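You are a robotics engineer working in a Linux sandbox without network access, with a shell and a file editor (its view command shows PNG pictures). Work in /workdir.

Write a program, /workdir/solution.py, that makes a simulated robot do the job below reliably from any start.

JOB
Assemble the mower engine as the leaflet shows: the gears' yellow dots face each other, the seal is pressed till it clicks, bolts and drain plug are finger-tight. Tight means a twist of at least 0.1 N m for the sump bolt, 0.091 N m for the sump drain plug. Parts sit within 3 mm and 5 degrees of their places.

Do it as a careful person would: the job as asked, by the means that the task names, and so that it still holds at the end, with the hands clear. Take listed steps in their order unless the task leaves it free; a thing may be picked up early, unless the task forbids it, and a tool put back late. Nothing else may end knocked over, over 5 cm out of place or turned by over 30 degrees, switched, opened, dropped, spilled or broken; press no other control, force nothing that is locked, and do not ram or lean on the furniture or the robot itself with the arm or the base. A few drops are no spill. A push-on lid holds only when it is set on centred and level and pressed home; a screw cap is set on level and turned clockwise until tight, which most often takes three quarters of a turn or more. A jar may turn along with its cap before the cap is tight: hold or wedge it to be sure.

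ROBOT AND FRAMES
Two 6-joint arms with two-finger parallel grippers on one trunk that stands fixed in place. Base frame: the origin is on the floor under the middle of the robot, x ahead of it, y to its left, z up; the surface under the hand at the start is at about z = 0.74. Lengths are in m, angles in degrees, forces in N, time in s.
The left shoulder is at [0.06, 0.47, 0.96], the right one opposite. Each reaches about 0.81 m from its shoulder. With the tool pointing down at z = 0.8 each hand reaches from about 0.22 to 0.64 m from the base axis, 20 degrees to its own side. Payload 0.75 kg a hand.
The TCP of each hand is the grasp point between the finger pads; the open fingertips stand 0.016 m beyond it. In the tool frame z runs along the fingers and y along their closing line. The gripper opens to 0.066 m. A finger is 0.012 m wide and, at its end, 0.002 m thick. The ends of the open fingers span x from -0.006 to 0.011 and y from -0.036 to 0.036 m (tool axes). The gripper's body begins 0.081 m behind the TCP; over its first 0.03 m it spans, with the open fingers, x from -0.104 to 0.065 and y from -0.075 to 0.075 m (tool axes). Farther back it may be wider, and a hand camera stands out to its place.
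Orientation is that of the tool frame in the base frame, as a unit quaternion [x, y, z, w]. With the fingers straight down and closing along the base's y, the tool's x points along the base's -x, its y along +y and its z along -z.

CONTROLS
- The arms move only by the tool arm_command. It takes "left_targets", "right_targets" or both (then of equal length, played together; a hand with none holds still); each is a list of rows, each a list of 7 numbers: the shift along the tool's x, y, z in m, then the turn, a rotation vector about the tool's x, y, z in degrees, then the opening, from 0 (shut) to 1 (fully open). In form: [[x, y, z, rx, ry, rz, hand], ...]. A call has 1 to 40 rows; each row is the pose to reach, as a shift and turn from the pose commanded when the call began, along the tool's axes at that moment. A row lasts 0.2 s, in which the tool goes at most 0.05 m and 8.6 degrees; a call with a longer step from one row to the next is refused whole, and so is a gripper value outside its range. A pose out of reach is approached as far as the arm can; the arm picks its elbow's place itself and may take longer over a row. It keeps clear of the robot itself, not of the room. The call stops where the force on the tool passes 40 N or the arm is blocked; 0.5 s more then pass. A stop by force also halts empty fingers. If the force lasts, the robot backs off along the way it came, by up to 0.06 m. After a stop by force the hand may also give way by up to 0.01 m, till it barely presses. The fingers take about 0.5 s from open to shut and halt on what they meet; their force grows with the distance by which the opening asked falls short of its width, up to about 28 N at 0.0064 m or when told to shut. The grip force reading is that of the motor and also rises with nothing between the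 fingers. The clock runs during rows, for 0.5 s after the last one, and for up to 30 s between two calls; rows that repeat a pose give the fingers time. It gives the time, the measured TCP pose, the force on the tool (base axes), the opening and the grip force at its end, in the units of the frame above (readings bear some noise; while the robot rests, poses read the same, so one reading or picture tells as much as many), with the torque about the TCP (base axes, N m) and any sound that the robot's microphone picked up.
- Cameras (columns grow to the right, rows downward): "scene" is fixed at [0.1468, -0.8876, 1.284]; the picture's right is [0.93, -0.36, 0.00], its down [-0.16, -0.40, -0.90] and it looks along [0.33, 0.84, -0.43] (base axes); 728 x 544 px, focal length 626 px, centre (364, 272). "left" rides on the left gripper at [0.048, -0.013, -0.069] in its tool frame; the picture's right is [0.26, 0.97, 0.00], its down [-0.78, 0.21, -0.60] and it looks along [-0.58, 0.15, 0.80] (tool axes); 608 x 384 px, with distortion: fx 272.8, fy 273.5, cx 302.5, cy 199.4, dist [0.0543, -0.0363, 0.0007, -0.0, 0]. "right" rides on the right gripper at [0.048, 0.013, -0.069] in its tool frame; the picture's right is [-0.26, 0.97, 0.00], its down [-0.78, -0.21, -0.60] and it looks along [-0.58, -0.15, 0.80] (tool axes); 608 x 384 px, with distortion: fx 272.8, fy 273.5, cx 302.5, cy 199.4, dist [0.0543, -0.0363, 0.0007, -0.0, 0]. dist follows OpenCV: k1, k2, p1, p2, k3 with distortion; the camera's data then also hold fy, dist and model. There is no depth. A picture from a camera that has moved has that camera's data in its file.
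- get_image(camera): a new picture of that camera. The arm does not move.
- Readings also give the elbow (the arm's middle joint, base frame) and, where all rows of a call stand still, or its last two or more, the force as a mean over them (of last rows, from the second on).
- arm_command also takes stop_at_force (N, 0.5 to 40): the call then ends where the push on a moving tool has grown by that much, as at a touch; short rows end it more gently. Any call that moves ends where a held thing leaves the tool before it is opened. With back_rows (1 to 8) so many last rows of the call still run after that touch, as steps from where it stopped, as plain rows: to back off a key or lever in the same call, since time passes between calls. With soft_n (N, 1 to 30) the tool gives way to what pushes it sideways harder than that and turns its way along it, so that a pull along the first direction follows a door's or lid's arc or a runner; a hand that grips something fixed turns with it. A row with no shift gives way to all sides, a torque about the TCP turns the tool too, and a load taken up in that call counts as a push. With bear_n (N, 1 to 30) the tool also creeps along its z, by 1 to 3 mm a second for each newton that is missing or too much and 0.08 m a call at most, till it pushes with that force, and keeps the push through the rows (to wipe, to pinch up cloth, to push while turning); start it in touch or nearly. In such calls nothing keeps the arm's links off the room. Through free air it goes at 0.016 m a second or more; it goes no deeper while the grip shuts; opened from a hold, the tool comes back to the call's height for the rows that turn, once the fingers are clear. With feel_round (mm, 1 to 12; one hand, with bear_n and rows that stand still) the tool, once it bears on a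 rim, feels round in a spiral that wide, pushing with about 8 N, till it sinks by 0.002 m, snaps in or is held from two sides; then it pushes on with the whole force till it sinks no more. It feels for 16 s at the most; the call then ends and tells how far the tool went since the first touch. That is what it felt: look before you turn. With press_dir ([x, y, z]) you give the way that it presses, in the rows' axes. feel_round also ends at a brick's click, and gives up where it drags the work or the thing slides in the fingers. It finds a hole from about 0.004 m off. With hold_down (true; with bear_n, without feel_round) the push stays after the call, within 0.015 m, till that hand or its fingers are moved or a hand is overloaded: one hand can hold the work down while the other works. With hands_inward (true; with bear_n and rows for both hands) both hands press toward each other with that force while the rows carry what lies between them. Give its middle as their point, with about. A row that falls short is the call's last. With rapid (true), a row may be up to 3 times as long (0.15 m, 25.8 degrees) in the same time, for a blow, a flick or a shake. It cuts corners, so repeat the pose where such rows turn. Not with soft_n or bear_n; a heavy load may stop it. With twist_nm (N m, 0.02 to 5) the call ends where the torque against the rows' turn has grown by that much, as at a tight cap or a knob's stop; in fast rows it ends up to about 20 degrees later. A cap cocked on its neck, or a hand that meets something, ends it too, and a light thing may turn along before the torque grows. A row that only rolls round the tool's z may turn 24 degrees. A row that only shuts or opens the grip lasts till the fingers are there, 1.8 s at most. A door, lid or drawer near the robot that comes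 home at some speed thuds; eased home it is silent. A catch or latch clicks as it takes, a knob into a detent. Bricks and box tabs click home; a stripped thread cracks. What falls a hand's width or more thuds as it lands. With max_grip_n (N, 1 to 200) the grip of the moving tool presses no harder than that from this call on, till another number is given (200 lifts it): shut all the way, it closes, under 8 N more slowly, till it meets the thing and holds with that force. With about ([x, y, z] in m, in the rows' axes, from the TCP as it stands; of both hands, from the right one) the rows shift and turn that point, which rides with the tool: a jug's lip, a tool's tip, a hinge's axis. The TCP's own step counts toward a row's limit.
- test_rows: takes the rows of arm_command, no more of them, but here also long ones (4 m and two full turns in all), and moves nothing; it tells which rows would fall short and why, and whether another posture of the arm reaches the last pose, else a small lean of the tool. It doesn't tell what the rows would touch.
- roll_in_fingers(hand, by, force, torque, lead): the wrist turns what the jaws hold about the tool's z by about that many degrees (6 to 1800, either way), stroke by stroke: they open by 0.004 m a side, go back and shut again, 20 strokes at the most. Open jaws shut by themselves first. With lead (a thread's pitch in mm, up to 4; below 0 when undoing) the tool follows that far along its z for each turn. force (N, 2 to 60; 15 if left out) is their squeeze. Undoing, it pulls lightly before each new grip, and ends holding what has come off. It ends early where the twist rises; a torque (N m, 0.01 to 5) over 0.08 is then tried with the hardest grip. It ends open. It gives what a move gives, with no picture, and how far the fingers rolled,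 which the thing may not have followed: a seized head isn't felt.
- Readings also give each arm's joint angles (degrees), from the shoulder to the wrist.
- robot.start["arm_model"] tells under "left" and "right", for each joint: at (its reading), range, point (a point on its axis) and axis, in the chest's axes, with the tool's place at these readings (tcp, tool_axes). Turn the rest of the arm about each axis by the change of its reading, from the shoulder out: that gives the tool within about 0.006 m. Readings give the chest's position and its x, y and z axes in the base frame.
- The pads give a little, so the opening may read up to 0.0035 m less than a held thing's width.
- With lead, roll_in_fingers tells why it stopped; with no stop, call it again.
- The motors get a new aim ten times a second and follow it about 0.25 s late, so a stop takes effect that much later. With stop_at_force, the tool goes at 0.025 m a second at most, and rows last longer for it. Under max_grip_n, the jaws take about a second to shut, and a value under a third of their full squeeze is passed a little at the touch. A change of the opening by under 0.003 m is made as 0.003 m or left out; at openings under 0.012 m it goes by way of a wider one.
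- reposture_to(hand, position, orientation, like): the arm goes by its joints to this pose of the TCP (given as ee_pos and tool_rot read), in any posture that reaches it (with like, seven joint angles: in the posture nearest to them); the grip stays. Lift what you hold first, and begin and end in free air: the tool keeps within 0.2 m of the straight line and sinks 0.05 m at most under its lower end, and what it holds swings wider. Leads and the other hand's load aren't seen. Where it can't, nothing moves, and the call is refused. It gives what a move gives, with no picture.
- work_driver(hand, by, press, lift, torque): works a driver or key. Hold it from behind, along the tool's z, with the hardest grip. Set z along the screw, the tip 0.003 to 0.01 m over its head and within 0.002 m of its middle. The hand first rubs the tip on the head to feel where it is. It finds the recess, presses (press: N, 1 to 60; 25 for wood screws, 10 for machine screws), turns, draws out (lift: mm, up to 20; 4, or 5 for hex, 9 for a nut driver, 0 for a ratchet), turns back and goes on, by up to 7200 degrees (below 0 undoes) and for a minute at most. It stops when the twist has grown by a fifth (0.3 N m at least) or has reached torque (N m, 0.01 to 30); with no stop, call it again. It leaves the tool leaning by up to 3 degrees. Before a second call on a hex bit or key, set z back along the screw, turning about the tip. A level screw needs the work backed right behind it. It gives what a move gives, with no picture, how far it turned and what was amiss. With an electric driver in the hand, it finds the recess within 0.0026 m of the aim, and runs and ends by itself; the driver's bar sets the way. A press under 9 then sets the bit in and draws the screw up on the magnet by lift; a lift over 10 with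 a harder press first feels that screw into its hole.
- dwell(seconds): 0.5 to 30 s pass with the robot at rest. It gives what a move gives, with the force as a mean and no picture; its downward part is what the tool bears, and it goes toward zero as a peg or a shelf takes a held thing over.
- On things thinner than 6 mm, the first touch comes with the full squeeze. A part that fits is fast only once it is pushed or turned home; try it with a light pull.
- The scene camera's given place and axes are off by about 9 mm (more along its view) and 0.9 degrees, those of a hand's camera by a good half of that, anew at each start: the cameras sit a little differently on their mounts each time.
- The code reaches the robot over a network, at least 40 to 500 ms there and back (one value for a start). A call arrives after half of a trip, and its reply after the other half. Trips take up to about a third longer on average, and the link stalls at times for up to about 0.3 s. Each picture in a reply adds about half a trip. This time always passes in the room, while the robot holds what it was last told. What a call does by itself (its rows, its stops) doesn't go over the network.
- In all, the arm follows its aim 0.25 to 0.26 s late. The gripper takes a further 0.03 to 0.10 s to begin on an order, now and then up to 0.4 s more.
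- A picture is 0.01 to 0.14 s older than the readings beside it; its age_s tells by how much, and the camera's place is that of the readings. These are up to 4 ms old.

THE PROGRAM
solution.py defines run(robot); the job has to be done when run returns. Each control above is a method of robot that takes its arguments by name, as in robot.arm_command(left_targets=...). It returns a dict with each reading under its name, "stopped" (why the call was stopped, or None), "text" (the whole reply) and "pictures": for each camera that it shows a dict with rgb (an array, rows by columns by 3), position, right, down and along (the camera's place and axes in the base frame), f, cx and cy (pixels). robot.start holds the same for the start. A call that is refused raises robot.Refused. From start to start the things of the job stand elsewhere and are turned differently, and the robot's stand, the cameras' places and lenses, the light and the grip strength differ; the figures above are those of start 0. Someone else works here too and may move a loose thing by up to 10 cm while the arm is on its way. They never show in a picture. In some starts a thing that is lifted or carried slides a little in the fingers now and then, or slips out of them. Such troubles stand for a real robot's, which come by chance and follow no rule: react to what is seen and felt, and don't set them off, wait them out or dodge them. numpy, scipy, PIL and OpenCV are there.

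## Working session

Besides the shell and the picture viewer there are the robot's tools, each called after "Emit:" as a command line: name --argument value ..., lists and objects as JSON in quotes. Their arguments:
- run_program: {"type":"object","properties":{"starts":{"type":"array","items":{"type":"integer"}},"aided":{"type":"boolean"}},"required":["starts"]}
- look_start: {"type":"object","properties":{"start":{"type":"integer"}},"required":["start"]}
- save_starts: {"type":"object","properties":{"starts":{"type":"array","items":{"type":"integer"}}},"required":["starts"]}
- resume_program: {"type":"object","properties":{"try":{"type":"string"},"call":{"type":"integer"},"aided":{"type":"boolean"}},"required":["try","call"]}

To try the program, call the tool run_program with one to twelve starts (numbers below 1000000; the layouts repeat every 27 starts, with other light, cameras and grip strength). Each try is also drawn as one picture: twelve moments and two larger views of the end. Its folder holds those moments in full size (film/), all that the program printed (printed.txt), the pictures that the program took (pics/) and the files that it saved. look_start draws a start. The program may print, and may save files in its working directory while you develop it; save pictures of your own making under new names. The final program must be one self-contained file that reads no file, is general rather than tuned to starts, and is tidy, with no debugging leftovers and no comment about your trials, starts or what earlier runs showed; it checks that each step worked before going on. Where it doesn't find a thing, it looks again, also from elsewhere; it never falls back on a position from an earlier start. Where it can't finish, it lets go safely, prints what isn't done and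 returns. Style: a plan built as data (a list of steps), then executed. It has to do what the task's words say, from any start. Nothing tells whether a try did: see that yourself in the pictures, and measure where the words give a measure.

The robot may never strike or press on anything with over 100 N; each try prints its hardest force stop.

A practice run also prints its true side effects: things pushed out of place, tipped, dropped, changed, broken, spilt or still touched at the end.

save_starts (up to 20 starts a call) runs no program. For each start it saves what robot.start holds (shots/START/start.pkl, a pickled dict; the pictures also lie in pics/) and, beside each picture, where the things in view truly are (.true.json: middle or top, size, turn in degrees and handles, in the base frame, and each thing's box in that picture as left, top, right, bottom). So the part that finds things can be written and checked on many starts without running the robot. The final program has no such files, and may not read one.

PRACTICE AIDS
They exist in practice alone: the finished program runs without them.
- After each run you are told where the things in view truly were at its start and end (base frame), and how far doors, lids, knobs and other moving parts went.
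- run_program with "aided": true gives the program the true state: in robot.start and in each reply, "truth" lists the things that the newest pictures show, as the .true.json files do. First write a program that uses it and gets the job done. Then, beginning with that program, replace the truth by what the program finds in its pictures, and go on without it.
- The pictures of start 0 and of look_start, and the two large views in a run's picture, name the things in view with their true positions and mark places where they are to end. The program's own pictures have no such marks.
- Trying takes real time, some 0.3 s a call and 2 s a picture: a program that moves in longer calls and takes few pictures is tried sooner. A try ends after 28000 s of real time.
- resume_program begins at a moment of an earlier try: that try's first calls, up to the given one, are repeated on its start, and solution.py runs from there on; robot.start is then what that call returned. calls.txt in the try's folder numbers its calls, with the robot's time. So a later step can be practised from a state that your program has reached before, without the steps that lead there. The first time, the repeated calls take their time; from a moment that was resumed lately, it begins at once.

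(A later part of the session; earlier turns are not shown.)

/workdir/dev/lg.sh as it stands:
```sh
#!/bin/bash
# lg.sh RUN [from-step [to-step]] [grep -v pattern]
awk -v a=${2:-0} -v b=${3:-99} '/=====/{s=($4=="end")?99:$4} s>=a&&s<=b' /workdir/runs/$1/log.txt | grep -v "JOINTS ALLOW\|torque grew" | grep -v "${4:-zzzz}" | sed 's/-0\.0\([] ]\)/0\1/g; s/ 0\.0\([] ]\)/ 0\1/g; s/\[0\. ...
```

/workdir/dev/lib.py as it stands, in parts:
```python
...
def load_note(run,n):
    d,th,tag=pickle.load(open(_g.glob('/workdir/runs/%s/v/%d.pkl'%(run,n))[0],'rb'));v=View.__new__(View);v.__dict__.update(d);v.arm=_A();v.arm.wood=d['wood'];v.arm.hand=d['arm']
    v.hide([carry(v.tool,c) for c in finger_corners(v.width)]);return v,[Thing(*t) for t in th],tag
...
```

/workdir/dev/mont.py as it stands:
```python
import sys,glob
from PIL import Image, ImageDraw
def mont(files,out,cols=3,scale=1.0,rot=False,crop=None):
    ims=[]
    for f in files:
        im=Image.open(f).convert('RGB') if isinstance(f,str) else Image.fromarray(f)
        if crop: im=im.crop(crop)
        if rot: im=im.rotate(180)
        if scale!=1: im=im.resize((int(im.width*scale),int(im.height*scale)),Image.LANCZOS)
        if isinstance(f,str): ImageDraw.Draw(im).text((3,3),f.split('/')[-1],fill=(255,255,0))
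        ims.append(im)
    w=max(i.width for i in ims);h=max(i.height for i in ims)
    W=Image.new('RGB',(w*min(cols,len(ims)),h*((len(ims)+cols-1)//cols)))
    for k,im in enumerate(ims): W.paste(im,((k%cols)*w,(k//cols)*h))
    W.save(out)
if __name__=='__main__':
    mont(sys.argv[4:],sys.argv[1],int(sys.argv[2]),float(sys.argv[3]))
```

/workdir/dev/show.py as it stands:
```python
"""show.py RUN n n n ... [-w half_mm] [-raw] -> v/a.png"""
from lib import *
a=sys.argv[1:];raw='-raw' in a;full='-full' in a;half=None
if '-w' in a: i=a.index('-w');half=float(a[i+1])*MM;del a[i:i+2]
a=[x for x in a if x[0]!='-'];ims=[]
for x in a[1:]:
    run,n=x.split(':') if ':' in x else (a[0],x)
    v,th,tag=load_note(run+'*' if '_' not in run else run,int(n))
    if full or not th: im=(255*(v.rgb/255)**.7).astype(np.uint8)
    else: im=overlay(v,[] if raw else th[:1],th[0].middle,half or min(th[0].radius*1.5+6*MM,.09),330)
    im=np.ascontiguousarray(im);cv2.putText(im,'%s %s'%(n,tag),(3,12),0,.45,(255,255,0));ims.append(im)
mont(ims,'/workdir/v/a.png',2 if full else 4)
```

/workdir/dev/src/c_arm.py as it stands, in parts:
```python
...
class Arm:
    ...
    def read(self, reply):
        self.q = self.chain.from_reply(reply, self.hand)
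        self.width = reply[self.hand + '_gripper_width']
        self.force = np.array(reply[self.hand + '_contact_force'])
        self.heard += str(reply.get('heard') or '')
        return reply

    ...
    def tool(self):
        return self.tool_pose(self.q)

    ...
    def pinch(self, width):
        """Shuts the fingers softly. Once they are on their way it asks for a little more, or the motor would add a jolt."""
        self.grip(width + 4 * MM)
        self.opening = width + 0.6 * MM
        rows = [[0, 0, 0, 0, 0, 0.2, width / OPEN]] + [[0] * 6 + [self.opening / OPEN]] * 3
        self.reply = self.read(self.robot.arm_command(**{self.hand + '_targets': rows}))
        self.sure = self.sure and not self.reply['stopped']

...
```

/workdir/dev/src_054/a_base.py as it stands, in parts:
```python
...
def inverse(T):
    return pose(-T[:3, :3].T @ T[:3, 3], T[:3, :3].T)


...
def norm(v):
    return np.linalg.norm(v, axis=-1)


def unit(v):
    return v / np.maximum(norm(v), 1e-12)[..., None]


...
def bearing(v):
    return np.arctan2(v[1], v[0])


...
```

Emit:
run_program --starts '[19,11,29,48]' --aided true

```text
start 19: the program ran to its end; ended at 97 s after 60 calls; force stops 0; side effects: none; picture: runs/058_start19/film.png
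truly, at the start (base frame, m): timing gear middle [0.618, -0.257, 0.747], turned 175.0 degrees; camshaft middle [0.716, -0.349, 0.778], turned -129.0 degrees; governor gear middle [0.411, -0.219, 0.749], turned 62.0 degrees; governor sleeve middle [0.322, -0.151, 0.749], turned 139.0 degrees; thrust washer middle [0.408, -0.112, 0.753], turned -151.0 degrees; ball bearing middle [0.409, -0.119, 0.746], turned -88.0 degrees; dowel pin middle [0.586, -0.149, 0.75], turned -93.0 degrees; dowel pin middle [0.381, -0.053, 0.75], turned -140.0 degrees; sump gasket middle [0.393, 0.276, 0.755], turned -88.0 degrees; sump cover middle [0.613, 0.363, 0.76], turned 163.0 degrees; drive pulley middle [0.362, -0.36, 0.751], turned 66.0 degrees; oil seal middle [0.296, -0.033, 0.744], turned 105.0 degrees; sump bolt middle [0.294, -0.271, 0.746], turned 87.0 degrees; sump bolt middle [0.501, -0.089, 0.746], turned -62.0 degrees; sump bolt middle [0.426, -0.282, 0.747], turned 24.0 degrees; sump bolt middle [0.608, -0.034, 0.747], turned 122.0 degrees
truly, at the end (base frame, m): timing gear middle [0.618, -0.257, 0.747], turned 175.0 degrees; camshaft middle [0.716, -0.349, 0.778], turned -129.0 degrees; governor gear middle [0.411, -0.219, 0.749], turned 62.0 degrees; governor sleeve middle [0.322, -0.151, 0.749], turned 139.0 degrees; thrust washer middle [0.408, -0.112, 0.753], turned -151.0 degrees; ball bearing middle [0.409, -0.119, 0.746], turned -88.0 degrees; dowel pin middle [0.586, -0.149, 0.75], turned -93.0 degrees; dowel pin middle [0.381, -0.053, 0.75], turned -140.0 degrees; sump gasket middle [0.398, 0.276, 0.755], turned -86.0 degrees; sump cover middle [0.613, 0.363, 0.76], turned 163.0 degrees; drive pulley middle [0.362, -0.36, 0.751], turned 66.0 degrees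; oil seal middle [0.296, -0.033, 0.744], turned 105.0 degrees; sump bolt middle [0.294, -0.271, 0.746], turned 87.0 degrees; sump bolt middle [0.501, -0.089, 0.746], turned -62.0 degrees; sump bolt middle [0.426, -0.282, 0.747], turned 24.0 degrees; sump bolt middle [0.608, -0.034, 0.747], turned 122.0 degrees

start 11: the program ran to its end; ended at 18 s after 13 calls; force stops 0; side effects: none; picture: runs/058_start11/film.png
truly, at the start (base frame, m): timing gear middle [0.311, 0.13, 0.747], turned -68.0 degrees; camshaft middle [0.583, 0.076, 0.778], turned 155.0 degrees; governor gear middle [0.367, -0.202, 0.749], turned 39.0 degrees; governor sleeve middle [0.727, -0.228, 0.749], turned -6.0 degrees; thrust washer middle [0.438, -0.04, 0.753], turned -51.0 degrees; ball bearing middle [0.433, -0.035, 0.746], turned -90.0 degrees; dowel pin middle [0.491, 0.028, 0.75], turned 140.0 degrees; dowel pin middle [0.397, 0.029, 0.75], turned 97.0 degrees; sump gasket middle [0.401, 0.445, 0.755], turned -124.0 degrees; sump cover middle [0.667, 0.471, 0.76], turned 136.0 degrees; drive pulley middle [0.37, -0.023, 0.751], turned 1.0 degrees; oil seal middle [0.346, -0.093, 0.744], turned -24.0 degrees; sump drain plug middle [0.622, -0.157, 0.75], turned -25.0 degrees; sump bolt middle [0.632, -0.029, 0.747], turned 27.0 degrees; sump bolt middle [0.412, -0.111, 0.746], turned -147.0 degrees; sump bolt middle [0.302, 0.023, 0.747], turned 21.0 degrees
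truly, at the end (base frame, m): timing gear middle [0.311, 0.13, 0.747], turned -68.0 degrees; camshaft middle [0.583, 0.076, 0.778], turned 155.0 degrees; governor gear middle [0.367, -0.202, 0.749], turned 39.0 degrees; governor sleeve middle [0.727, -0.228, 0.749], turned -6.0 degrees; thrust washer middle [0.438, -0.04, 0.753], turned -51.0 degrees; ball bearing middle [0.433, -0.035, 0.746], turned -90.0 degrees; dowel pin middle [0.491, 0.028, 0.75], turned 140.0 degrees; dowel pin middle [0.397, 0.029, 0.75], turned 97.0 degrees; sump gasket middle [0.401, 0.445, 0.755], turned -124.0 degrees; sump cover middle [0.667, 0.471, 0.76], turned 136.0 degrees; drive pulley middle [0.37, -0.023, 0.751], turned 1.0 degrees; oil seal middle [0.346, -0.093, 0.744], turned -24.0 degrees; sump drain plug middle [0.622, -0.157, 0.75], turned -25.0 degrees; sump bolt middle [0.632, -0.029, 0.747], turned 27.0 degrees; sump bolt middle [0.412, -0.111, 0.746], turned -147.0 degrees; sump bolt middle [0.302, 0.023, 0.747], turned 21.0 degrees

start 29: the program ran to its end; ended at 16 s after 13 calls; force stops 0; side effects: none; picture: runs/058_start29/film.png
truly, at the start (base frame, m): timing gear middle [0.366, 0.011, 0.747], turned 128.0 degrees; camshaft middle [0.592, -0.572, 0.778], turned 169.0 degrees; governor gear middle [0.492, -0.551, 0.749], turned 103.0 degrees; governor sleeve middle [0.657, -0.268, 0.749], turned -7.0 degrees; thrust washer middle [0.468, -0.425, 0.741], turned -84.0 degrees; ball bearing middle [0.358, -0.104, 0.746], turned 103.0 degrees; dowel pin middle [0.468, -0.319, 0.75], turned 141.0 degrees; dowel pin middle [0.646, -0.129, 0.75], turned -119.0 degrees; sump gasket middle [0.457, 0.203, 0.755], turned -91.0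 degrees; sump cover middle [0.669, 0.211, 0.76], turned -73.0 degrees; drive pulley middle [0.403, -0.397, 0.751], turned 83.0 degrees; oil seal middle [0.4, -0.237, 0.744], turned -160.0 degrees; sump drain plug middle [0.379, -0.297, 0.75], turned 109.0 degrees; sump bolt middle [0.71, -0.402, 0.746], turned -1.0 degrees; sump bolt middle [0.363, -0.495, 0.746], turned 129.0 degrees; sump bolt middle [0.511, -0.204, 0.747], turned 164.0 degrees
truly, at the end (base frame, m): timing gear middle [0.366, 0.011, 0.747], turned 128.0 degrees; camshaft middle [0.592, -0.572, 0.778], turned 169.0 degrees; governor gear middle [0.492, -0.551, 0.749], turned 103.0 degrees; governor sleeve middle [0.657, -0.268, 0.749], turned -7.0 degrees; thrust washer middle [0.468, -0.425, 0.741], turned -84.0 degrees; ball bearing middle [0.358, -0.104, 0.746], turned 103.0 degrees; dowel pin middle [0.468, -0.319, 0.75], turned 141.0 degrees; dowel pin middle [0.646, -0.129, 0.75], turned -119.0 degrees; sump gasket middle [0.457, 0.203, 0.755], turned -91.0 degrees; sump cover middle [0.669, 0.211, 0.76], turned -73.0 degrees; drive pulley middle [0.403, -0.397, 0.751], turned 83.0 degrees; oil seal middle [0.4, -0.237, 0.744], turned -160.0 degrees; sump drain plug middle [0.379, -0.297, 0.75], turned 109.0 degrees; sump bolt middle [0.71, -0.402, 0.746], turned -1.0 degrees; sump bolt middle [0.363, -0.495, 0.746], turned 129.0 degrees; sump bolt middle [0.511, -0.204, 0.747], turned 164.0 degrees

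start 48: the program ran to its end; ended at 20 s after 13 calls; force stops 0; side effects: none; picture: runs/058_start48/film.png
truly, at the start (base frame, m): timing gear middle [0.326, 0.133, 0.747], turned -81.0 degrees; camshaft middle [0.608, -0.072, 0.778], turned -93.0 degrees; governor gear middle [0.355, -0.25, 0.749], turned 85.0 degrees; governor sleeve middle [0.457, -0.137, 0.749], turned -143.0 degrees; thrust washer middle [0.429, -0.199, 0.753], turned -149.0 degrees; ball bearing middle [0.423, -0.182, 0.746], turned -91.0 degrees; dowel pin middle [0.31, 0.055, 0.75], turned -141.0 degrees; dowel pin middle [0.299, -0.205, 0.75], turned -10.0 degrees; sump gasket middle [0.403, 0.326, 0.755], turned -119.0 degrees; sump cover middle [0.713, 0.369, 0.76], turned -49.0 degrees; drive pulley middle [0.368, -0.344, 0.751], turned 118.0 degrees; oil seal middle [0.354, -0.153, 0.744], turned 87.0 degrees; sump drain plug middle [0.664, -0.335, 0.75], turned 164.0 degrees; sump bolt middle [0.578, 0.016, 0.747], turned -134.0 degrees; sump bolt middle [0.491, -0.07, 0.746], turned -85.0 degrees; sump bolt middle [0.601, -0.169, 0.747], turned -123.0 degrees
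truly, at the end (base frame, m): timing gear middle [0.326, 0.133, 0.747], turned -81.0 degrees; camshaft middle [0.608, -0.072, 0.778], turned -93.0 degrees; governor gear middle [0.355, -0.25, 0.749], turned 85.0 degrees; governor sleeve middle [0.457, -0.137, 0.749], turned -143.0 degrees; thrust washer middle [0.429, -0.199, 0.753], turned -149.0 degrees; ball bearing middle [0.423, -0.182, 0.746], turned -91.0 degrees; dowel pin middle [0.31, 0.055, 0.75], turned -141.0 degrees; dowel pin middle [0.299, -0.205, 0.75], turned -10.0 degrees; sump gasket middle [0.403, 0.326, 0.755], turned -119.0 degrees; sump cover middle [0.713, 0.369, 0.76], turned -49.0 degrees; drive pulley middle [0.368, -0.344, 0.751], turned 118.0 degrees; oil seal middle [0.354, -0.153, 0.744], turned 87.0 degrees; sump drain plug middle [0.664, -0.335, 0.75], turned 164.0 degrees; sump bolt middle [0.578, 0.016, 0.747], turned -134.0 degrees; sump bolt middle [0.491, -0.07, 0.746], turned -85.0 degrees; sump bolt middle [0.601, -0.169, 0.747], turned -123.0 degrees
```

```bash
cd /workdir; grep -h "empty\|trial\|STOP" runs/058_*/log.txt | cut -c1-200
```

```text
  12    16 empty 21:20.8|20.8 17:16.8|16.8 22:22.0|22.0 18:18.0|18.0 20:20.0|20.0 16:16.0|16.0 21:20.8|20.8 17:16.8|16.8
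  12    18 empty 21:20.9|20.9 17:17.1|17.1 22:22.0|22.0 18:18.0|18.0 20:20.0|20.0 16:15.9|15.9 21:20.9|20.9 17:17.1|17.1
  31    52 trial 18.3/1.2>1.0 d1
  40    65 trial 18.3/0.0>0.8 d2
  50    80 trial 18.3/0.4>0.2 d2
  59    94 trial 18.3/0.1>0.2 d2
  12    14 empty 21:21.0|21.0 17:17.1|17.1 22:22.1|22.1 18:17.9|17.9 20:19.9|19.9 16:16.0|16.0 21:21.0|21.0 17:17.1|17.1
  12    18 empty 21:20.9|20.9 17:16.9|16.9 22:22.0|22.0 18:18.0|18.0 20:20.2|20.2 16:15.8|15.8 21:20.9|20.9 17:16.9|16.9
```

```bash
cd /workdir/dev; python - <<'X'
import re,glob,pickle,numpy as np
for d in ['055_start19','058_start19','055_start45','055_start2']:
    T=open('/workdir/runs/'+d+'/texts.txt').read()
    for hand in('left',):
        W=np.array([(float(t),float(a)*1000,float(b)) for t,a,b in re.findall(r'\nt: (\S+)\n(?:.*\n){0,24}?'+hand+r'_gripper_width: (\S+)\n'+hand+r'_finger_force: (\S+)',T)])
        o=[];last=None
        for t,w,f in W:
            if f<.35 and w>12 and (last is None or abs(w-last)>.15): o.append('%d:%.1f'%(t,w))
            last=w
        print(d,hand,' '.join(o[:60]))
X
```

```text
055_start19 left 1:66.1 61:53.9 103:47.0 486:47.0 517:40.9 528:65.8 1581:55.7 1629:49.0 1635:27.0 1749:22.0 1810:14.5 1821:65.8 1993:65.5 2000:30.7 2019:20.6 2046:24.1 2054:65.8 2062:57.7 2137:51.3 2151:66.1 2335:58.0 2641:51.3 2650:66.1 2791:22.0 2808:22.0 2815:21.7 2823:21.7 2830:21.7 2836:21.7 2845:21.7 2852:21.7 2861:21.7 2868:21.7 2871:21.7 2877:21.7 2886:21.7 2893:21.7 2900:21.7 2908:21.7 2915:21.7 2918:22.0 2919:21.7 2925:21.7 2926:22.0 2928:21.7 2934:21.7 2940:22.0 2961:22.3 3363:27.3 3399:19.7 3406:22.9 3422:21.7 3430:21.7 3436:21.7 3442:21.7 3448:21.7 3456:21.7 3463:21.7 3470:21.7 3480:21.7
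058_start19 left 1:31.0 3:20.9 4:17.1 6:31.0 7:22.0 9:18.0 10:31.0 12:20.0 13:15.9 15:31.0 17:20.9 18:17.1 20:65.8 35:31.0 43:22.0 52:31.3 56:22.3 58:18.3 65:31.3 71:22.3 80:31.3 85:22.3 87:18.3 93:31.3
055_start45 left 0:66.0 49:54.1 83:47.1 166:59.0 268:52.0 281:65.8 415:59.0 441:51.7 530:47.8 536:47.8 552:41.1 558:55.9 601:48.9 609:26.8 699:21.8 784:14.6 796:65.5 944:57.5 1278:51.2 1330:22.4 1388:14.8 1397:65.8 1436:57.5 1768:51.2 1783:66.0 1923:58.0 2295:51.2 2311:66.0 2447:58.0 2825:51.2 2842:66.0 2979:58.0 3359:51.2 3374:66.0 3510:58.0 3898:51.2 3912:66.0 4049:58.0 4437:51.2 4447:31.2 4457:21.3 4478:24.2 4484:66.0
055_start2 left 0:66.0 16:54.1 40:47.3 602:31.2 611:21.3 631:23.9 654:58.0 973:51.2 1378:27.3 1418:19.8
```

```bash
cd /workdir/dev
cat t_cov.py; OMP_NUM_THREADS=1 python - <<'X'
from lib import *
import glob,re
R=[]
for d in sorted(glob.glob('/workdir/runs/05[35]_*')+glob.glob('/workdir/runs/04[01]_*')):
    try: L=open(d+'/log.txt').read().split('\n')
    except: continue
    for i,l in enumerate(L):
        if ' shut ' in l and 'recognise cover' in L[i-1]:
            n=int(L[i-1].split('#')[1]);v,th,_=load_note(d.split('/')[-1],n)
            G=inverse(th[0].T)@v.tool;h=np.degrees(bearing(G[:,1]))
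            lever=(inverse(G)@[.003,-.026,.02,1]-[.004,0,.013,0])[:3];lv=lever@unit(np.cross(G[:3,:3].T@UP,[0,1,0]))/MM
            ms=[]
            for m in L[i+1:]:
                if ' shut ' in m or '=====' in m or 'over mouth' in m: break
                if 'measure cover' in m: w=m.split(']')[1].split();ms.append('%s/%s'%(w[0],w[1][:4]))
            R.append((h%30,'%s h%4.0f h30 %4.1f w %s lever %3.0f slant %2.0f  %s'%(d[-11:],h,h%30,l.split()[3],lv,np.degrees(np.arccos(-G[2,2])),' '.join(ms[:3]))))
for r in sorted(R): print(r[1])
X
```

```text
from lib import *
import glob,re
sh=SHAPES['cover'];xs,ys=np.meshgrid(np.arange(-110,110.),np.arange(-110,110.));P=np.c_[xs.ravel(),ys.ravel(),np.zeros(xs.size)];b,t=sh.heights(P);w=np.where(np.isfinite(t)&(t>b),t-b,0);com=(P*w[:,None]).sum(0)/w.sum();print('com',com)
com=np.r_[com[:2],14]*MM
for d in sorted(sum([glob.glob('/workdir/runs/%s_*'%r) for r in sys.argv[1:]],[])):
    if not glob.glob(d+'/log.txt'): continue
    L=open(d+'/log.txt').read().split('\n')
    for i,l in enumerate(L):
        if ' shut ' in l and 'recognise cover' in L[i-1]:
            try: v,th,_=load_note(d.split('/')[-1],int(L[i-1].split('#')[1]))
            except Exception: continue
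            c=carry(th[0].T,com)-carry(v.tool,PAD);ax=v.tool[:3,1];lever=np.cross(ax,c)[2]
            rest=[x for x in L[i+1:i+130]];k=next((j for j,x in enumerate(rest) if 'measure cover' in x),0);ms=[x for x in rest if 'measure cover' in x][:2]
            print(d[-11:],'lever %4.0f slant %2.0f f %s hauls %2d'%(lever/MM,np.arccos(-v.tool[2,2])/DEG,l.split()[4],sum('haul' in x for x in rest[:k])),*[re.sub(r'.*\[\S+ \S+ \S+ (.*)\] (\S+) (\S+).*',r'| \1 s\2',m) for m in ms])
053_start29 h  30 h30  0.1 w 44.50 lever -23 slant 40  1.00/44.5 1.02/44.2
055_start45 h  30 h30  0.1 w 44.50 lever -25 slant 40  1.01/44.2 0.97/44.2
053_start29 h  30 h30  0.1 w 44.50 lever -24 slant 40  1.03/44.2 1.03/44.2
055_start19 h -60 h30  0.1 w 44.40 lever -10 slant  9  0.90/44.4 0.93/44.4
055_start49 h  30 h30  0.2 w 44.30 lever -24 slant 20  0.86/44.3 0.91/44.3
/040_start4 h  30 h30  0.3 w 44.50 lever -23 slant 20  0.79/44.2 0.89/44.2
/055_start2 h  31 h30  0.5 w 44.50 lever -23 slant 40  0.94/44.2 0.91/44.2
055_start48 h  40 h30  9.9 w 45.70 lever -21 slant 10  0.34/45.4 0.62/45.4 0.37/44.3
055_start48 h-110 h30 10.0 w 45.70 lever  11 slant 21  0.87/45.7 0.91/45.7
/041_start3 h-110 h30 10.0 w 45.80 lever  13 slant 20  0.90/45.8 0.97/45.8
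055_start50 h-170 h30 10.1 w 45.60 lever  26 slant 20  0.89/45.4 0.53/44.8 0.50/44.8
/040_start3 h-110 h30 10.1 w 45.80 lever  13 slant 19  0.91/45.8 0.95/45.8
055_start19 h -50 h30 10.2 w 45.80 lever -15 slant 10  0.26/44.4 0.29/44.4 0.29/44.4
/040_start3 h-110 h30 10.2 w 45.80 lever  13 slant 20  0.92/45.8 0.94/45.8
055_start52 h-170 h30 10.2 w 45.80 lever  27 slant 40  0.34/44.2 0.53/44.2 0.55/44.2
055_start49 h  40 h30 10.3 w 45.60 lever -22 slant 20  0.85/45.6 0.72/44.3 0.55/44.3
053_start34 h 140 h30 19.7 w 45.60 lever  17 slant 11  0.46/44.4 0.47/44.4 0.42/44.4
055_start50 h -40 h30 20.0 w 45.60 lever -19 slant 30  0.59/44.5 0.57/44.5
055_start48 h-160 h30 20.2 w 45.70 lever  25 slant 20  0.43/44.3 0.44/44.3 0.41/44.3
055_start45 h  29 h30 28.8 w 44.50 lever -24 slant 39  0.98/44.2 0.92/44.2
055_start45 h  29 h30 29.4 w 44.50 lever -24 slant 40  1.01/44.2 0.97/44.2
055_start45 h  30 h30 29.5 w 44.50 lever -24 slant 40  1.01/44.2 0.96/44.2
055_start45 h  30 h30 29.6 w 44.50 lever -24 slant 40  1.01/44.2 0.94/44.2
055_start45 h  30 h30 29.7 w 44.50 lever -24 slant 40  1.02/44.2 0.97/44.2
055_start45 h  30 h30 29.8 w 44.50 lever -24 slant 40  1.01/44.2 0.94/44.2
053_start34 h 150 h30 29.9 w 44.40 lever  20 slant  9  0.86/44.4 0.90/44.4 0.93/44.4
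055_start43 h  90 h30 30.0 w 44.20 lever  -4 slant  0  0.91/44.2 1.00/44.2
```

```bash
cd /workdir/dev; OMP_NUM_THREADS=1 python - <<'X'
from lib import *
import glob,re
for kind in ('timing gear','camshaft','governor gear','bearing','pulley','seal','washer','sleeve','dowel'):
  R=[]
  for d in sorted(glob.glob('/workdir/runs/05[35]_*')+glob.glob('/workdir/runs/04[01]_*')):
    try: L=open(d+'/log.txt').read().split('\n')
    except: continue
    for i,l in enumerate(L):
        if ' shut ' in l and 'recognise '+kind in L[i-1]:
            n=int(L[i-1].split('#')[1]);v,th,_=load_note(d.split('/')[-1],n)
            G=inverse(th[0].T)@v.tool;h=np.degrees(bearing(G[:,1]))
            m=next((m for m in L[i+1:i+70] if 'measure '+kind in m),'[0 0 0 0 0 0] 0 0')
            g=[float(x) for x in m.split('[')[1].split(']')[0].split()]
            R.append((h%30,'%.0f:%s>%s(%.0f)'%(h%30,l.split()[3][:4],m.split(']')[1].split()[1][:4],norm(np.array(g[3:])))) if kind in KEYED+('governor gear',) else (0,l.split()[3][:4]))
  print(kind,*[r[1] for r in sorted(R)][:40])
X
grep -h "HEARD" ../runs/055_*/log.txt | sed 's/^ *[0-9]* *[0-9]* //' | sort | uniq -c; for s in 2 43 49; do W=130 ./lg.sh 055_start$s 15 16 'recog\|measure\|mouth\|dipped\|pick\|grip' | tail -n +3 | head -24; done 2>&1 | cut -c1-110
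```

```text
timing gear 0:37.2>37.2(2) 0:37.4>37.4(0) 0:37.4>37.4(0) 0:37.4>37.4(0) 0:37.7>37.7(0) 0:37.4>37.4(0) 1:37.1>37.1(0) 10:37.2>37.2(1) 10:37.4>37.4(1) 10:37.1>37.1(1) 10:37.0>37.0(1) 10:37.1>37.1(1) 10:37.2>37.2(1) 10:37.3>37.3(1) 10:37.1>37.1(1) 10:37.4>37.4(1) 10:37.3>37.3(2) 11:37.2>37.2(5) 20:37.4>37.4(0) 20:37.2>37.2(0) 20:37.4>37.4(0) 20:37.2>37.2(0) 20:37.2>37.2(0) 20:37.5>37.5(0) 20:37.2>37.2(1) 20:37.5>37.5(0) 20:37.1>37.1(1) 30:37.4>37.4(0) 30:37.4>37.4(1) 30:37.5>37.5(0)
camshaft 0:13.3>13.3(0) 0:13.5>13.5(0) 0:13.3>13.3(1) 0:13.3>13.3(1) 0:13.3>13.3(0) 0:13.4>13.4(0) 0:13.3>13.3(1) 5:13.4>0(0) 9:13.4>0(0) 10:13.4>13.4(0) 10:13.3>13.3(1) 10:13.5>13.2(1) 10:13.4>13.4(1) 10:13.4>13.4(1) 10:13.5>13.5(0) 10:13.4>13.4(0) 10:13.5>13.5(0) 10:13.4>13.4(0) 10:13.4>13.4(1) 10:13.4>13.4(0) 10:13.4>13.4(4) 10:13.4>13.4(0) 11:13.3>13.3(1) 20:13.3>13.3(1) 20:13.4>13.4(0) 20:13.3>13.3(0) 20:13.4>13.3(1) 20:13.2>13.4(1) 20:13.2>13.2(0) 20:13.5>13.5(0) 20:13.3>13.3(0) 20:13.3>13.3(0) 20:13.5>13.5(1) 20:13.4>0.00(0) 30:13.4>13.4(1) 30:13.4>13.4(0) 30:13.5>13.5(1) 30:13.5>13.5(3)
governor gear 0:42.8>42.8(0) 0:41.8>41.8(0) 0:41.6>41.6(1) 1:41.7>41.7(2) 9:42.7>42.7(1) 10:42.9>42.9(1) 10:42.9>42.9(0) 10:43.0>43.0(0) 19:42.8>42.8(1) 20:42.8>42.8(0) 20:42.9>42.9(1) 20:42.9>42.9(1) 30:41.8>41.8(1) 30:41.6>41.6(0) 30:41.7>41.7(0) 30:41.8>41.8(0) 30:41.6>41.6(0) 30:41.8>41.8(0) 30:42.8>42.8(1) 30:41.8>41.8(1) 30:41.7>41.7(0) 30:41.8>41.8(0) 30:41.6>41.6(0) 30:41.8>41.8(1) 30:41.8>41.8(2)
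bearing 41.8 42.0 42.0 42.0 42.0 42.1 42.1 42.1 42.2 42.3 42.3 42.4 42.4 42.5 42.6 42.6 42.6 42.6 42.8 42.9 42.9 43.0 43.2 43.2 43.2 43.2 43.2 43.2 43.2
pulley 49.7 49.8 51.2
seal 33.8 34.0 34.0 34.1
washer 0.00 33.6 33.6 33.6 33.6 33.6 33.6 33.6 33.7 33.7 33.8 33.8 33.8 33.8 33.8 33.9 33.9 33.9 33.9 33.9 33.9 34.1 34.1 34.1 34.2 34.3 34.5 34.6 34.6 34.8
sleeve 10.5 10.6 10.6 10.7 10.7 10.7 10.7 10.7 10.7 10.8 10.8 10.9 10.9 10.9 10.9 10.9 10.9 11.0 11.0 11.0 11.1 11.2
dowel 8.20 8.40 8.40 8.40 8.40 8.40 8.40 8.40 8.40 8.40 8.40 8.40 8.50 8.50 8.50 8.60 8.60 8.60 8.60 8.60 8.60 8.60 8.60 8.60 8.60 8.60 8.60 8.60 8.60 8.60 8.60 8.60 8.60 8.60 8.60 8.60 8.60 8.60 8.60 8.60
      3 HEARD snap
1230 seated 0.40 [-0.4 1.1 0 0.3 0.3 0.1] [4.6 5.4 -0.6]
1234 gauge seal [-0.6 -0.1 2.6 0 0 14.9] 2.59 1.01 #145
1234 stand right 4.37 0.00
1236 gauge seal [-0.3 0.1 2.2 0 -0.1 14.9] 2.17 0.98 #146
1236 stand right 4.03 8.00
1245 touched [0.4 0.2 5.1 0.2 0 0.3] [-1.1 -0.5 1.6]
1246 bear 2 [-0.2 -1.3 8.2 -0.4 0.2 -0.1] [-4.7 -4.5 -0.4]
1247 bear 5 [-0.3 -1.4 5.1 -0.5 0.3 -0.1] [-5.6 -5.5 2.2]
1248 bear 5 [-0.3 -1.5 5.0 -0.5 0.4 -0.1] [0.4 -0.4 7.9]
1249 bear 8 [0.2 -1.6 4.8 -0.2 0.2 -0.2] [-2.5 -2.8 12.4]
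1250 HEARD snap
1250 bear 11 [0 -1.3 4.1 -0.4 0.3 -0.1] [-5.3 -3.9 15.2]
1251 bear 11 [0 -1.4 4.0 -0.4 0.3 -0.1] [-4.0 -2.1 15.3]
1252 bear 14 [0.2 -1.7 4.1 -0.2 0.2 -0.2] [2.0 0.7 19.9]
1253 bear 17 [0.2 -1.8 3.9 -0.2 0.1 -0.2] [0 -0.9 23.4]
1254 bear 20 [0.3 -1.6 3.9 -0.5 0.4 -0.1] [-6.5 -5.5 23.5]
1255 bear 23 [0.3 -1.9 3.9 -0.3 0.2 -0.1] [5.0 4.9 34.2]
1256 bear 26 [0.3 -1.9 4.0 -0.3 0.2 -0.1] [-7.9 -6.8 28.7]
1256 pressed [0.3 -1.9 1.0 -0.3 0.2 -0.1] [-7.9 -6.8 28.7]
1259 gauge seal [-0.5 0 2.0 0 0 14.9] 2.03 1.02 #147
1259 stand right 4.22 0.00
1261 gauge seal [-0.1 0.2 1.0 0.1 0 14.9] 1.00 0.99 #148
1261 true seal z 1.0 yaw -151.00 tilt 0 engine -64.6
1261 ===== 16 pulley real 2953 cpu 64
1011 slid? 0.70 0.89 [-3.3 -0.8 1.5 0.7 -4.3 0.6]
1016 down [-0.8 0.3 1.9 0.2 0.1 -0.2]
1035 shut 34.00 0.90 [-0.8 0 -0.4 0 0.4 0.1]
1052 seated 0.25 [0.1 0.3 0 -0.1 0 -1.3] [1.1 -0.2 -0.4]
1056 gauge seal [0 0.7 3.3 0 0 -33.5] 3.31 0.82 #156
1056 stand left 2.41 0.00
1058 gauge seal [-0.2 -0.4 3.7 0 0.0 -33.5] 3.69 0.80 #157
1058 stand left 4.46 0.00
1060 gauge seal [-0.2 -0.5 3.5 0 0.0 -33.5] 3.48 0.83 #158
1060 stand left 0.83 0.00
1064 touched [0.7 -1.4 7.5 -0.2 0 0.0] [-6.9 4.6 12.7]
1065 bear 2 [0.5 -1.1 10.6 -0.3 0 0.1] [4.0 -3.8 6.8]
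1066 bear 5 [0.4 -1.1 10.7 -0.3 -0.1 0] [0.2 -0.6 6.8]
1067 bear 8 [-2.4 1.5 4.6 0.6 0.6 -0.2] [0.6 -0.4 3.6]
1068 HEARD snap
1068 bear 8 [-2.1 1.5 3.4 0.5 0.4 -0.2] [-1.1 1.8 16.4]
1069 bear 8 [-1.9 1.5 3.3 0.4 0.3 -0.2] [-2.2 2.1 18.6]
1070 bear 11 [-1.8 1.7 3.3 0.3 0.3 -0.3] [-3.3 2.6 22.9]
1071 bear 14 [-1.9 1.6 3.4 0.4 0.4 -0.3] [-5.3 3.5 21.0]
1072 bear 17 [-1.8 1.6 3.3 0.4 0.3 -0.2] [-1.7 1.9 30.3]
1073 bear 20 [-1.7 1.6 3.3 0.4 0.3 -0.2] [-3.2 3.2 34.0]
1074 bear 23 [-1.6 1.6 3.3 0.3 0.4 -0.2] [-6.6 6.1 33.2]
1075 bear 26 [-2.0 1.4 3.5 0.4 0.4 -0.4] [-1.2 0.9 3.2]
1075 pressed [-2.0 1.4 0.5 0.4 0.4 -0.4] [-1.2 0.9 3.2]
1257 seated 0.28 [-0.2 -0.2 0 -0.3 0 -0.6] [-2.8 -2.4 0.5]
1261 gauge seal [-0.2 0.5 2.3 0 0 0.5] 2.31 0.89 #141
1261 stand left 2.58 0.00
1265 gauge seal [-0.9 0.1 3.8 0 0 0.5] 3.78 0.76 #142
1265 stand right 5.04 0.00
1269 gauge seal [-0.8 0 3.4 0 0 0.5] 3.37 0.78 #143
1269 stand right 3.92 6.00
1275 touched [-0.2 -0.1 2.0 0.2 -0.1 -0.3] [4.1 4.7 8.8]
1276 bear 2 [-0.8 -1.0 5.4 -0.2 0.2 0] [-4.4 -5.4 -0.2]
1277 bear 5 [-0.6 -0.8 4.9 -0.2 0 0.0] [-2.7 -3.2 6.2]
1278 HEARD snap
1278 bear 8 [-0.5 -0.8 3.8 -0.1 0.1 0] [4.4 5.4 14.2]
1279 bear 8 [-0.4 -0.8 3.8 -0.2 0.2 0] [-4.3 -4.7 11.4]
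1280 bear 11 [-0.4 -0.8 3.6 -0.2 0.1 0] [-3.4 -3.2 14.7]
1281 bear 14 [-0.3 -0.7 3.7 -0.2 0.1 0] [-1.7 -0.6 19.1]
1282 bear 17 [-0.3 -0.7 3.6 -0.2 0.1 0] [1.1 3.4 25.1]
1283 bear 20 [-0.1 -0.6 3.4 -0.2 0 0] [5.1 4.7 28.7]
1284 bear 23 [-0.2 -0.5 3.5 -0.3 0.1 0.1] [-1.0 -0.4 31.0]
1285 bear 26 [-0.3 -0.7 3.6 -0.4 0.2 0.1] [-6.4 -7.3 28.4]
1285 pressed [-0.3 -0.7 0.6 -0.4 0.2 0.1] [-6.4 -7.3 28.4]
1288 gauge seal [0.2 -0.1 2.2 0 0 0.5] 2.16 0.96 #144
1288 stand left 2.86 0.00
1292 gauge seal [-1.0 -0.2 -0.8 0 0 0.5] -0.76 0.95 #145
1292 true seal z 0.6 yaw 133.00 tilt 0 engine -64.5
```

```bash
cd /workdir/dev; W=125 ./lg.sh 055_start52 6 7 'haul\|stock' | head -42;  W=125 ./lg.sh 055_start48 4 5 'haul\|stock\|bear' | head -34; export OMP_NUM_THREADS=1; python show.py 055_start52 45 46 47 48 -raw -w 28
```

```text
212 ===== 6 dowel real 539 cpu 13
212 pick dowel right 1.33 H(9.5,0,0) 0.00
214 recognise dowel [0.4 -0.2 0 0 0.0 0] 1.13 #40
219 at grip [-0.4 -0.2 0.7 0.1 0.1 -0.3]
220 recognise dowel [-0.2 0 -0.1 0 0.0 0] 1.24 #41
221 shut 8.60 32.40 [-0.1 0 -0.8 0 -0.1 -0.1]
223 measure dowel [0.3 -0.2 0.2 0 0 0.0] 1.23 8.60 #42
225 measure dowel [0.4 0 -0.1 0 1.3 0] 0.97 8.60 #43
231 over mouth [-0.1 -0.6 -2.7 0.1 0.3 0.1]
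232 dipped -0.55 [0.4 -0.7 0 0.2 0.1 0] [-5.5 -5.1 6.7]
233 bear 2 [-0.4 0.9 4.0 -0.2 -0.1 0] [3.1 3.5 5.8]
234 bear 5 [-0.3 0.9 3.8 0 -0.2 0] [-2.9 -4.2 8.3]
235 bear 8 [-0.2 0.9 3.8 0 -0.1 -0.1] [-2.8 -3.1 12.0]
236 bear 11 [-0.2 0.9 3.7 0 -0.2 0] [-2.0 -1.0 15.9]
237 bear 14 [-0.1 1.0 3.5 0 -0.3 0] [-1.8 -2.7 19.2]
238 bear 17 [0.7 1.2 2.4 0.1 -0.4 -0.1] [1.6 2.3 20.9]
239 bear 17 [1.3 1.2 1.4 0.2 -0.5 -0.1] [3.6 3.6 21.0]
240 bear 17 [1.6 1.4 0.5 0.3 -0.6 -0.1] [3.9 4.8 20.1]
241 bear 17 [2.2 1.4 -1.0 0.4 -0.6 -0.2] [1.5 1.7 19.9]
242 measure dowel [0.1 0.1 0.1 0 0.2 0] 0.67 8.60 #44
244 bear 2 [2.5 1.5 0.6 0.1 -0.4 -0.2] [2.1 2.3 2.2]
245 bear 5 [2.2 1.6 0.4 0.2 -0.6 -0.1] [-0.3 -0.3 5.0]
246 bear 8 [2.5 1.4 0.3 0.3 -0.5 0] [-0.1 0 8.9]
247 bear 11 [2.6 1.4 0.2 0.4 -0.5 0] [1.5 0.2 13.9]
248 bear 14 [2.5 1.5 0.1 0.4 -0.4 0] [2.5 2.2 17.6]
249 bear 17 [3.3 1.7 -1.8 0.4 -0.6 -0.2] [5.2 4.2 18.2]
251 seated 2.61 [0 0.2 0 0.1 -0.5 0] [-1.7 -1.7 2.2]
255 gauge dowel [0.8 -0.2 -5.2 0 0 -175.0] -5.24 0.61 #45
255 stand right 1.85 0.00
258 gauge dowel [0.7 -0.1 -5.4 0 0 -175.0] -5.43 0.66 #46
258 stand right 4.32 0.00
260 gauge dowel [0.8 0 -3.4 0 0 -175.0] -3.41 0.53 #47
260 TROUBLE the dowel does not show in its place
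333 found (dowel [582.7 155.7 755.5] 0.89 1.32)
336 recognise cover [0.3 0.6 0 0 0.0 0.3] 0.85 #48
339 at grip [0 0.3 -0.4 0.1 0 -0.1]
340 recognise cover [0.3 -0.2 0 0 0.0 -0.2] 0.83 #49
341 shut 45.80 33.20 [0.7 0 0.4 0.1 0.2 0.1]
431 slid? 0.34 0.51 [-9.7 0.1 11.9 0.1 -26.2 0]
431 measure cover [0.7 0.4 -0.7 -0.5 0.8 -0.1] 0.34 44.20 #50
431 TROUBLE the cover is not in the fingers
432 slid? 0.32 0.53 [-9.7 0.2 11.8 -0.5 -26.1 -0.5]
170 ===== 4 washer real 638 cpu 7
170 pick washer right 3.21 H(-0.5,0,0) 6.77
172 recognise washer [-0.3 -0.8 0.2 0 0.0 0] 1.00 #26
179 touch [-0.3 -0.8 0.6 0.2 -0.2 -0.1] [0.1 0.1 2.5]
180 at grip [0.5 -0.1 0.5 0.4 -0.5 -0.1]
181 recognise washer [0.1 0.2 0.1 0 0.0 0] 0.89 #27
182 shut 33.80 28.60 [0.5 0 -0.2 0 -0.3 0.1]
184 slid? 0.35 0.90 [4.6 0.1 -1.4 -0.1 0.5 0]
184 measure washer [3.5 0 0.5 -0.1 -5.6 0] 0.89 33.80 #28
184 TROUBLE the washer lies badly in the fingers
185 measure washer [0.3 0 -0.2 -0.2 1.0 0] 0.90 33.80 #29
187 measure washer [0.1 0 0.1 0 1.4 -0.1] 0.91 33.80 #30
189 down [1.2 0 0.5 0 -0.1 -0.1]
265 found (washer [428.1 -196.8 743.9] 8.37 0.61)
269 at grip [0.1 0.4 0 0.1 0.1 -0.1]
343 found
343 pick washer right 4.62 H(-0.5,0,0) 6.95
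345 recognise washer [-0.3 -0.6 0.1 0 0 6.9] 0.99 #33
354 touch [-0.7 0 0.0 0.1 0 -0.3] [-0.5 -0.2 1.8]
355 at grip [-0.3 0.3 0.2 0.2 -0.1 -0.2]
356 recognise washer [-0.1 -0.1 0.3 0 0 -4.6] 0.92 #34
357 shut 34.20 27.90 [-0.3 -0.2 -0.4 -1.5 0.2 4.1]
359 slid? 0.39 0.88 [3.7 0.1 0.8 0.1 -2.9 0]
359 measure washer [3.7 0.1 0.8 0.1 -2.9 0] 0.88 34.20 #35
359 TROUBLE the washer lies badly in the fingers
360 measure washer [0 0 0 0.1 0.3 0] 0.87 34.20 #36
362 measure washer [-0.1 0 0.1 0.1 0.8 0] 0.88 33.80 #37
364 down [-2.0 -2.6 -1.7 -0.2 0.5 -0.4]
440 found
440 pick washer right 4.93 H(-0.5,0,0) 2.20
442 recognise washer [-0.4 -0.2 0.1 0 0 0] 0.95 #38
448 touch [0.2 -0.3 0.4 -0.3 -0.2 -0.2] [-1.7 -0.4 2.0]
449 at grip [1.0 0.1 0.5 -0.2 -0.4 -0.2]
450 recognise washer [-0.3 0.1 0 0 0 0] 0.83 #39
```

View /workdir/v/a.png

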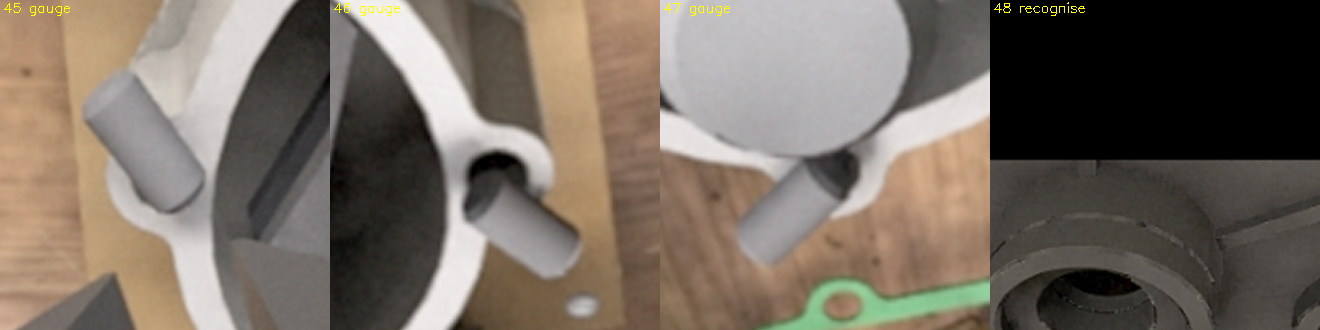

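```bash
cd /workdir/dev; OMP_NUM_THREADS=1 python - <<'X'
from lib import *
import glob,re
for d in sorted(glob.glob('/workdir/runs/055_*')):
    L=open(d+'/log.txt').read().split('\n');on=False;cur=None
    for i,l in enumerate(L):
        if '=====' in l: on=' dowel' in l
        if not on: continue
        w=l.split()
        if 'measure dowel' in l: last=int(l.split('#')[1])
        if ' dipped ' in l:
            v,_,_=load_note(d.split('/')[-1],last);X=v.tool[:3,0]*[1,1,0];X=unit(X);Y=np.cross(UP,X)
            rad=unit((v.tool[:3,3]-[.06,.47 if v.arm.hand=='left' else -.47,0])*[1,1,0])
            g=np.array([float(x) for x in l.split('[')[1].split(']')[0].split()])
            s='%s %s sl%2.0f xr%3.0f dip %5s off x%4.1f y%4.1f |'%(d[-2:],v.arm.hand[0],np.degrees(np.arccos(-v.tool[2,2])),np.degrees(np.arccos(abs(X@rad))),w[3],-g[:3]@X,-g[:3]@Y);g0=None;k=i+1;prev=None
            while ' bear ' in L[k]:
                h=np.array([float(x) for x in L[k].split('[')[1].split(']')[0].split()])[:3]
                if prev is None or norm(h-prev)>.45: s+=' %s:%.1f,%.1f,%.1f'%(L[k].split()[3],h@X,h@Y,h[2]-4.5);prev=h
                k+=1
            m=next(x for x in L[k:] if 'measure' in x or 'gauge' in x or '==' in x);s+=' | '+re.sub(r'.*\[\S+ \S+ \S+ \S+ (\S+) \S+\] (\S+).*',r'sw\1 s\2',m)
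            print(s)
        if ' seated ' in l: print('     seated',w[3],re.sub(r'.*\] (\S+ \S+) #.*',r'\1',next(x for x in L[i:] if 'gauge' in x or '==' in x)))
X
```

```text
19 l sl 1 xr  5 dip -0.97 off x 0.1 y 0.1 | 2:-0.1,-0.1,-1.0 8:0.8,0.1,-3.0 11:0.6,0.0,-5.2 | sw0.5 s0.92
     seated 0.73 2.53 1.19
19 r sl 9 xr 24 dip -3.39 off x 0.4 y-1.1 | 2:0.3,-1.2,-3.3 5:0.3,-1.2,-5.3 | sw-0.6 s1.25
     seated 0.97 2.81 1.09
t2 r sl20 xr 26 dip -1.18 off x-0.2 y 0.7 | 2:-0.6,0.8,-1.7 5:-0.3,0.8,-2.7 8:-0.4,0.5,-4.7 | sw-0.1 s1.21
     seated 0.64 8.94 1.16
t2 r sl 0 xr 51 dip  0.28 off x 0.3 y-1.4 | | sw0.1 s1.08
t2 r sl 0 xr 51 dip  0.92 off x-0.3 y-0.8 | | sw-0.1 s1.09
t2 r sl 0 xr 51 dip  0.83 off x-1.0 y-1.1 | | sw-0.1 s1.12
t2 r sl 0 xr 51 dip  0.91 off x 1.3 y-1.4 | | sw0.1 s1.16
t2 r sl 0 xr 51 dip -2.10 off x 0.9 y 0.7 | 2:0.8,0.9,-2.2 8:0.6,1.0,-3.6 11:0.4,0.9,-6.0 | sw-0.1 s1.09
     seated 1.42 1.46 1.02
43 l sl 0 xr 54 dip -3.31 off x 0.2 y 0.9 | 2:0.1,0.8,-3.3 8:0.2,1.1,-4.4 8:0.3,1.0,-5.0 | sw-0.2 s0.89
     seated 0.11 2.42 1.05
43 l sl 0 xr  1 dip -3.79 off x 0.6 y 0.2 | 2:0.3,0.2,-3.8 5:0.3,0.0,-5.0 | sw-0.2 s1.04
     seated 0.37 1.45 1.22
45 l sl20 xr  0 dip -1.83 off x-0.3 y-0.1 | 2:0.4,-0.2,-1.7 5:1.8,0.3,-2.8 8:2.1,0.0,-3.1 11:3.3,-0.2,-6.3 | sw-0.5 s0.73
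45 l sl19 xr  0 dip -2.37 off x 0.5 y-0.2 | 2:0.4,0.1,-2.6 8:0.8,0.3,-2.8 14:2.7,0.4,-6.3 | sw0.4 s0.53
45 l sl26 xr  1 dip -6.43 off x 1.4 y-0.9 | | sw15.8 s0.90
45 l sl19 xr  0 dip -8.69 off x 3.3 y-1.2 | | sw-0.3 s0.62
45 l sl 1 xr 30 dip  0.46 off x 0.4 y 0.8 | | sw0.1 s1.15
45 l sl 1 xr 31 dip  0.47 off x 0.4 y 1.0 | | sw-0.0 s1.14
45 l sl 1 xr 31 dip -2.53 off x 1.8 y-0.3 | 2:1.5,-0.5,-3.7 5:1.5,-0.6,-4.9 | sw0.3 s1.19
     seated 1.19 3.02 1.12
48 l sl 1 xr 75 dip -3.66 off x 0.4 y 0.1 | 2:0.3,-0.1,-3.6 8:0.4,-0.2,-5.3 | sw-0.3 s1.13
     seated 1.03 1.92 1.12
48 r sl11 xr  1 dip -4.22 off x 1.0 y 0.2 | 2:0.7,-0.1,-5.4 | sw-0.4 s0.73
     seated 0.56 1.72 1.08
49 l sl 3 xr 31 dip -4.91 off x-0.1 y-0.7 | | sw-0.8 s0.57
     seated 0.93 2.57 0.98
49 r sl 0 xr 73 dip -4.18 off x 0.3 y 0.9 | 2:0.4,0.5,-4.4 5:0.5,0.6,-5.4 | sw0.9 s1.03
     seated 0.52 0.37 0.89
50 r sl 1 xr 29 dip -2.87 off x 1.1 y-0.7 | 2:0.9,-0.3,-4.2 5:1.0,-0.5,-4.9 | sw-0.1 s1.01
     seated -0.45 2.10 1.11
50 r sl 1 xr 68 dip -3.36 off x 0.5 y-0.6 | 2:0.6,-0.5,-3.2 8:0.5,-0.4,-3.7 11:0.6,-0.4,-5.4 | sw0.5 s1.16
     seated 0.83 2.59 0.99
52 r sl 0 xr 32 dip -0.55 off x-0.2 y 0.8 | 2:-0.1,1.0,-0.5 14:0.2,1.0,-1.0 17:1.0,1.0,-2.1 17:1.6,0.8,-3.1 17:1.9,0.9,-4.0 17:2.5,0.8,-5.5 | sw0.2 s0.67
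     seated 2.61 -5.24 0.61
```

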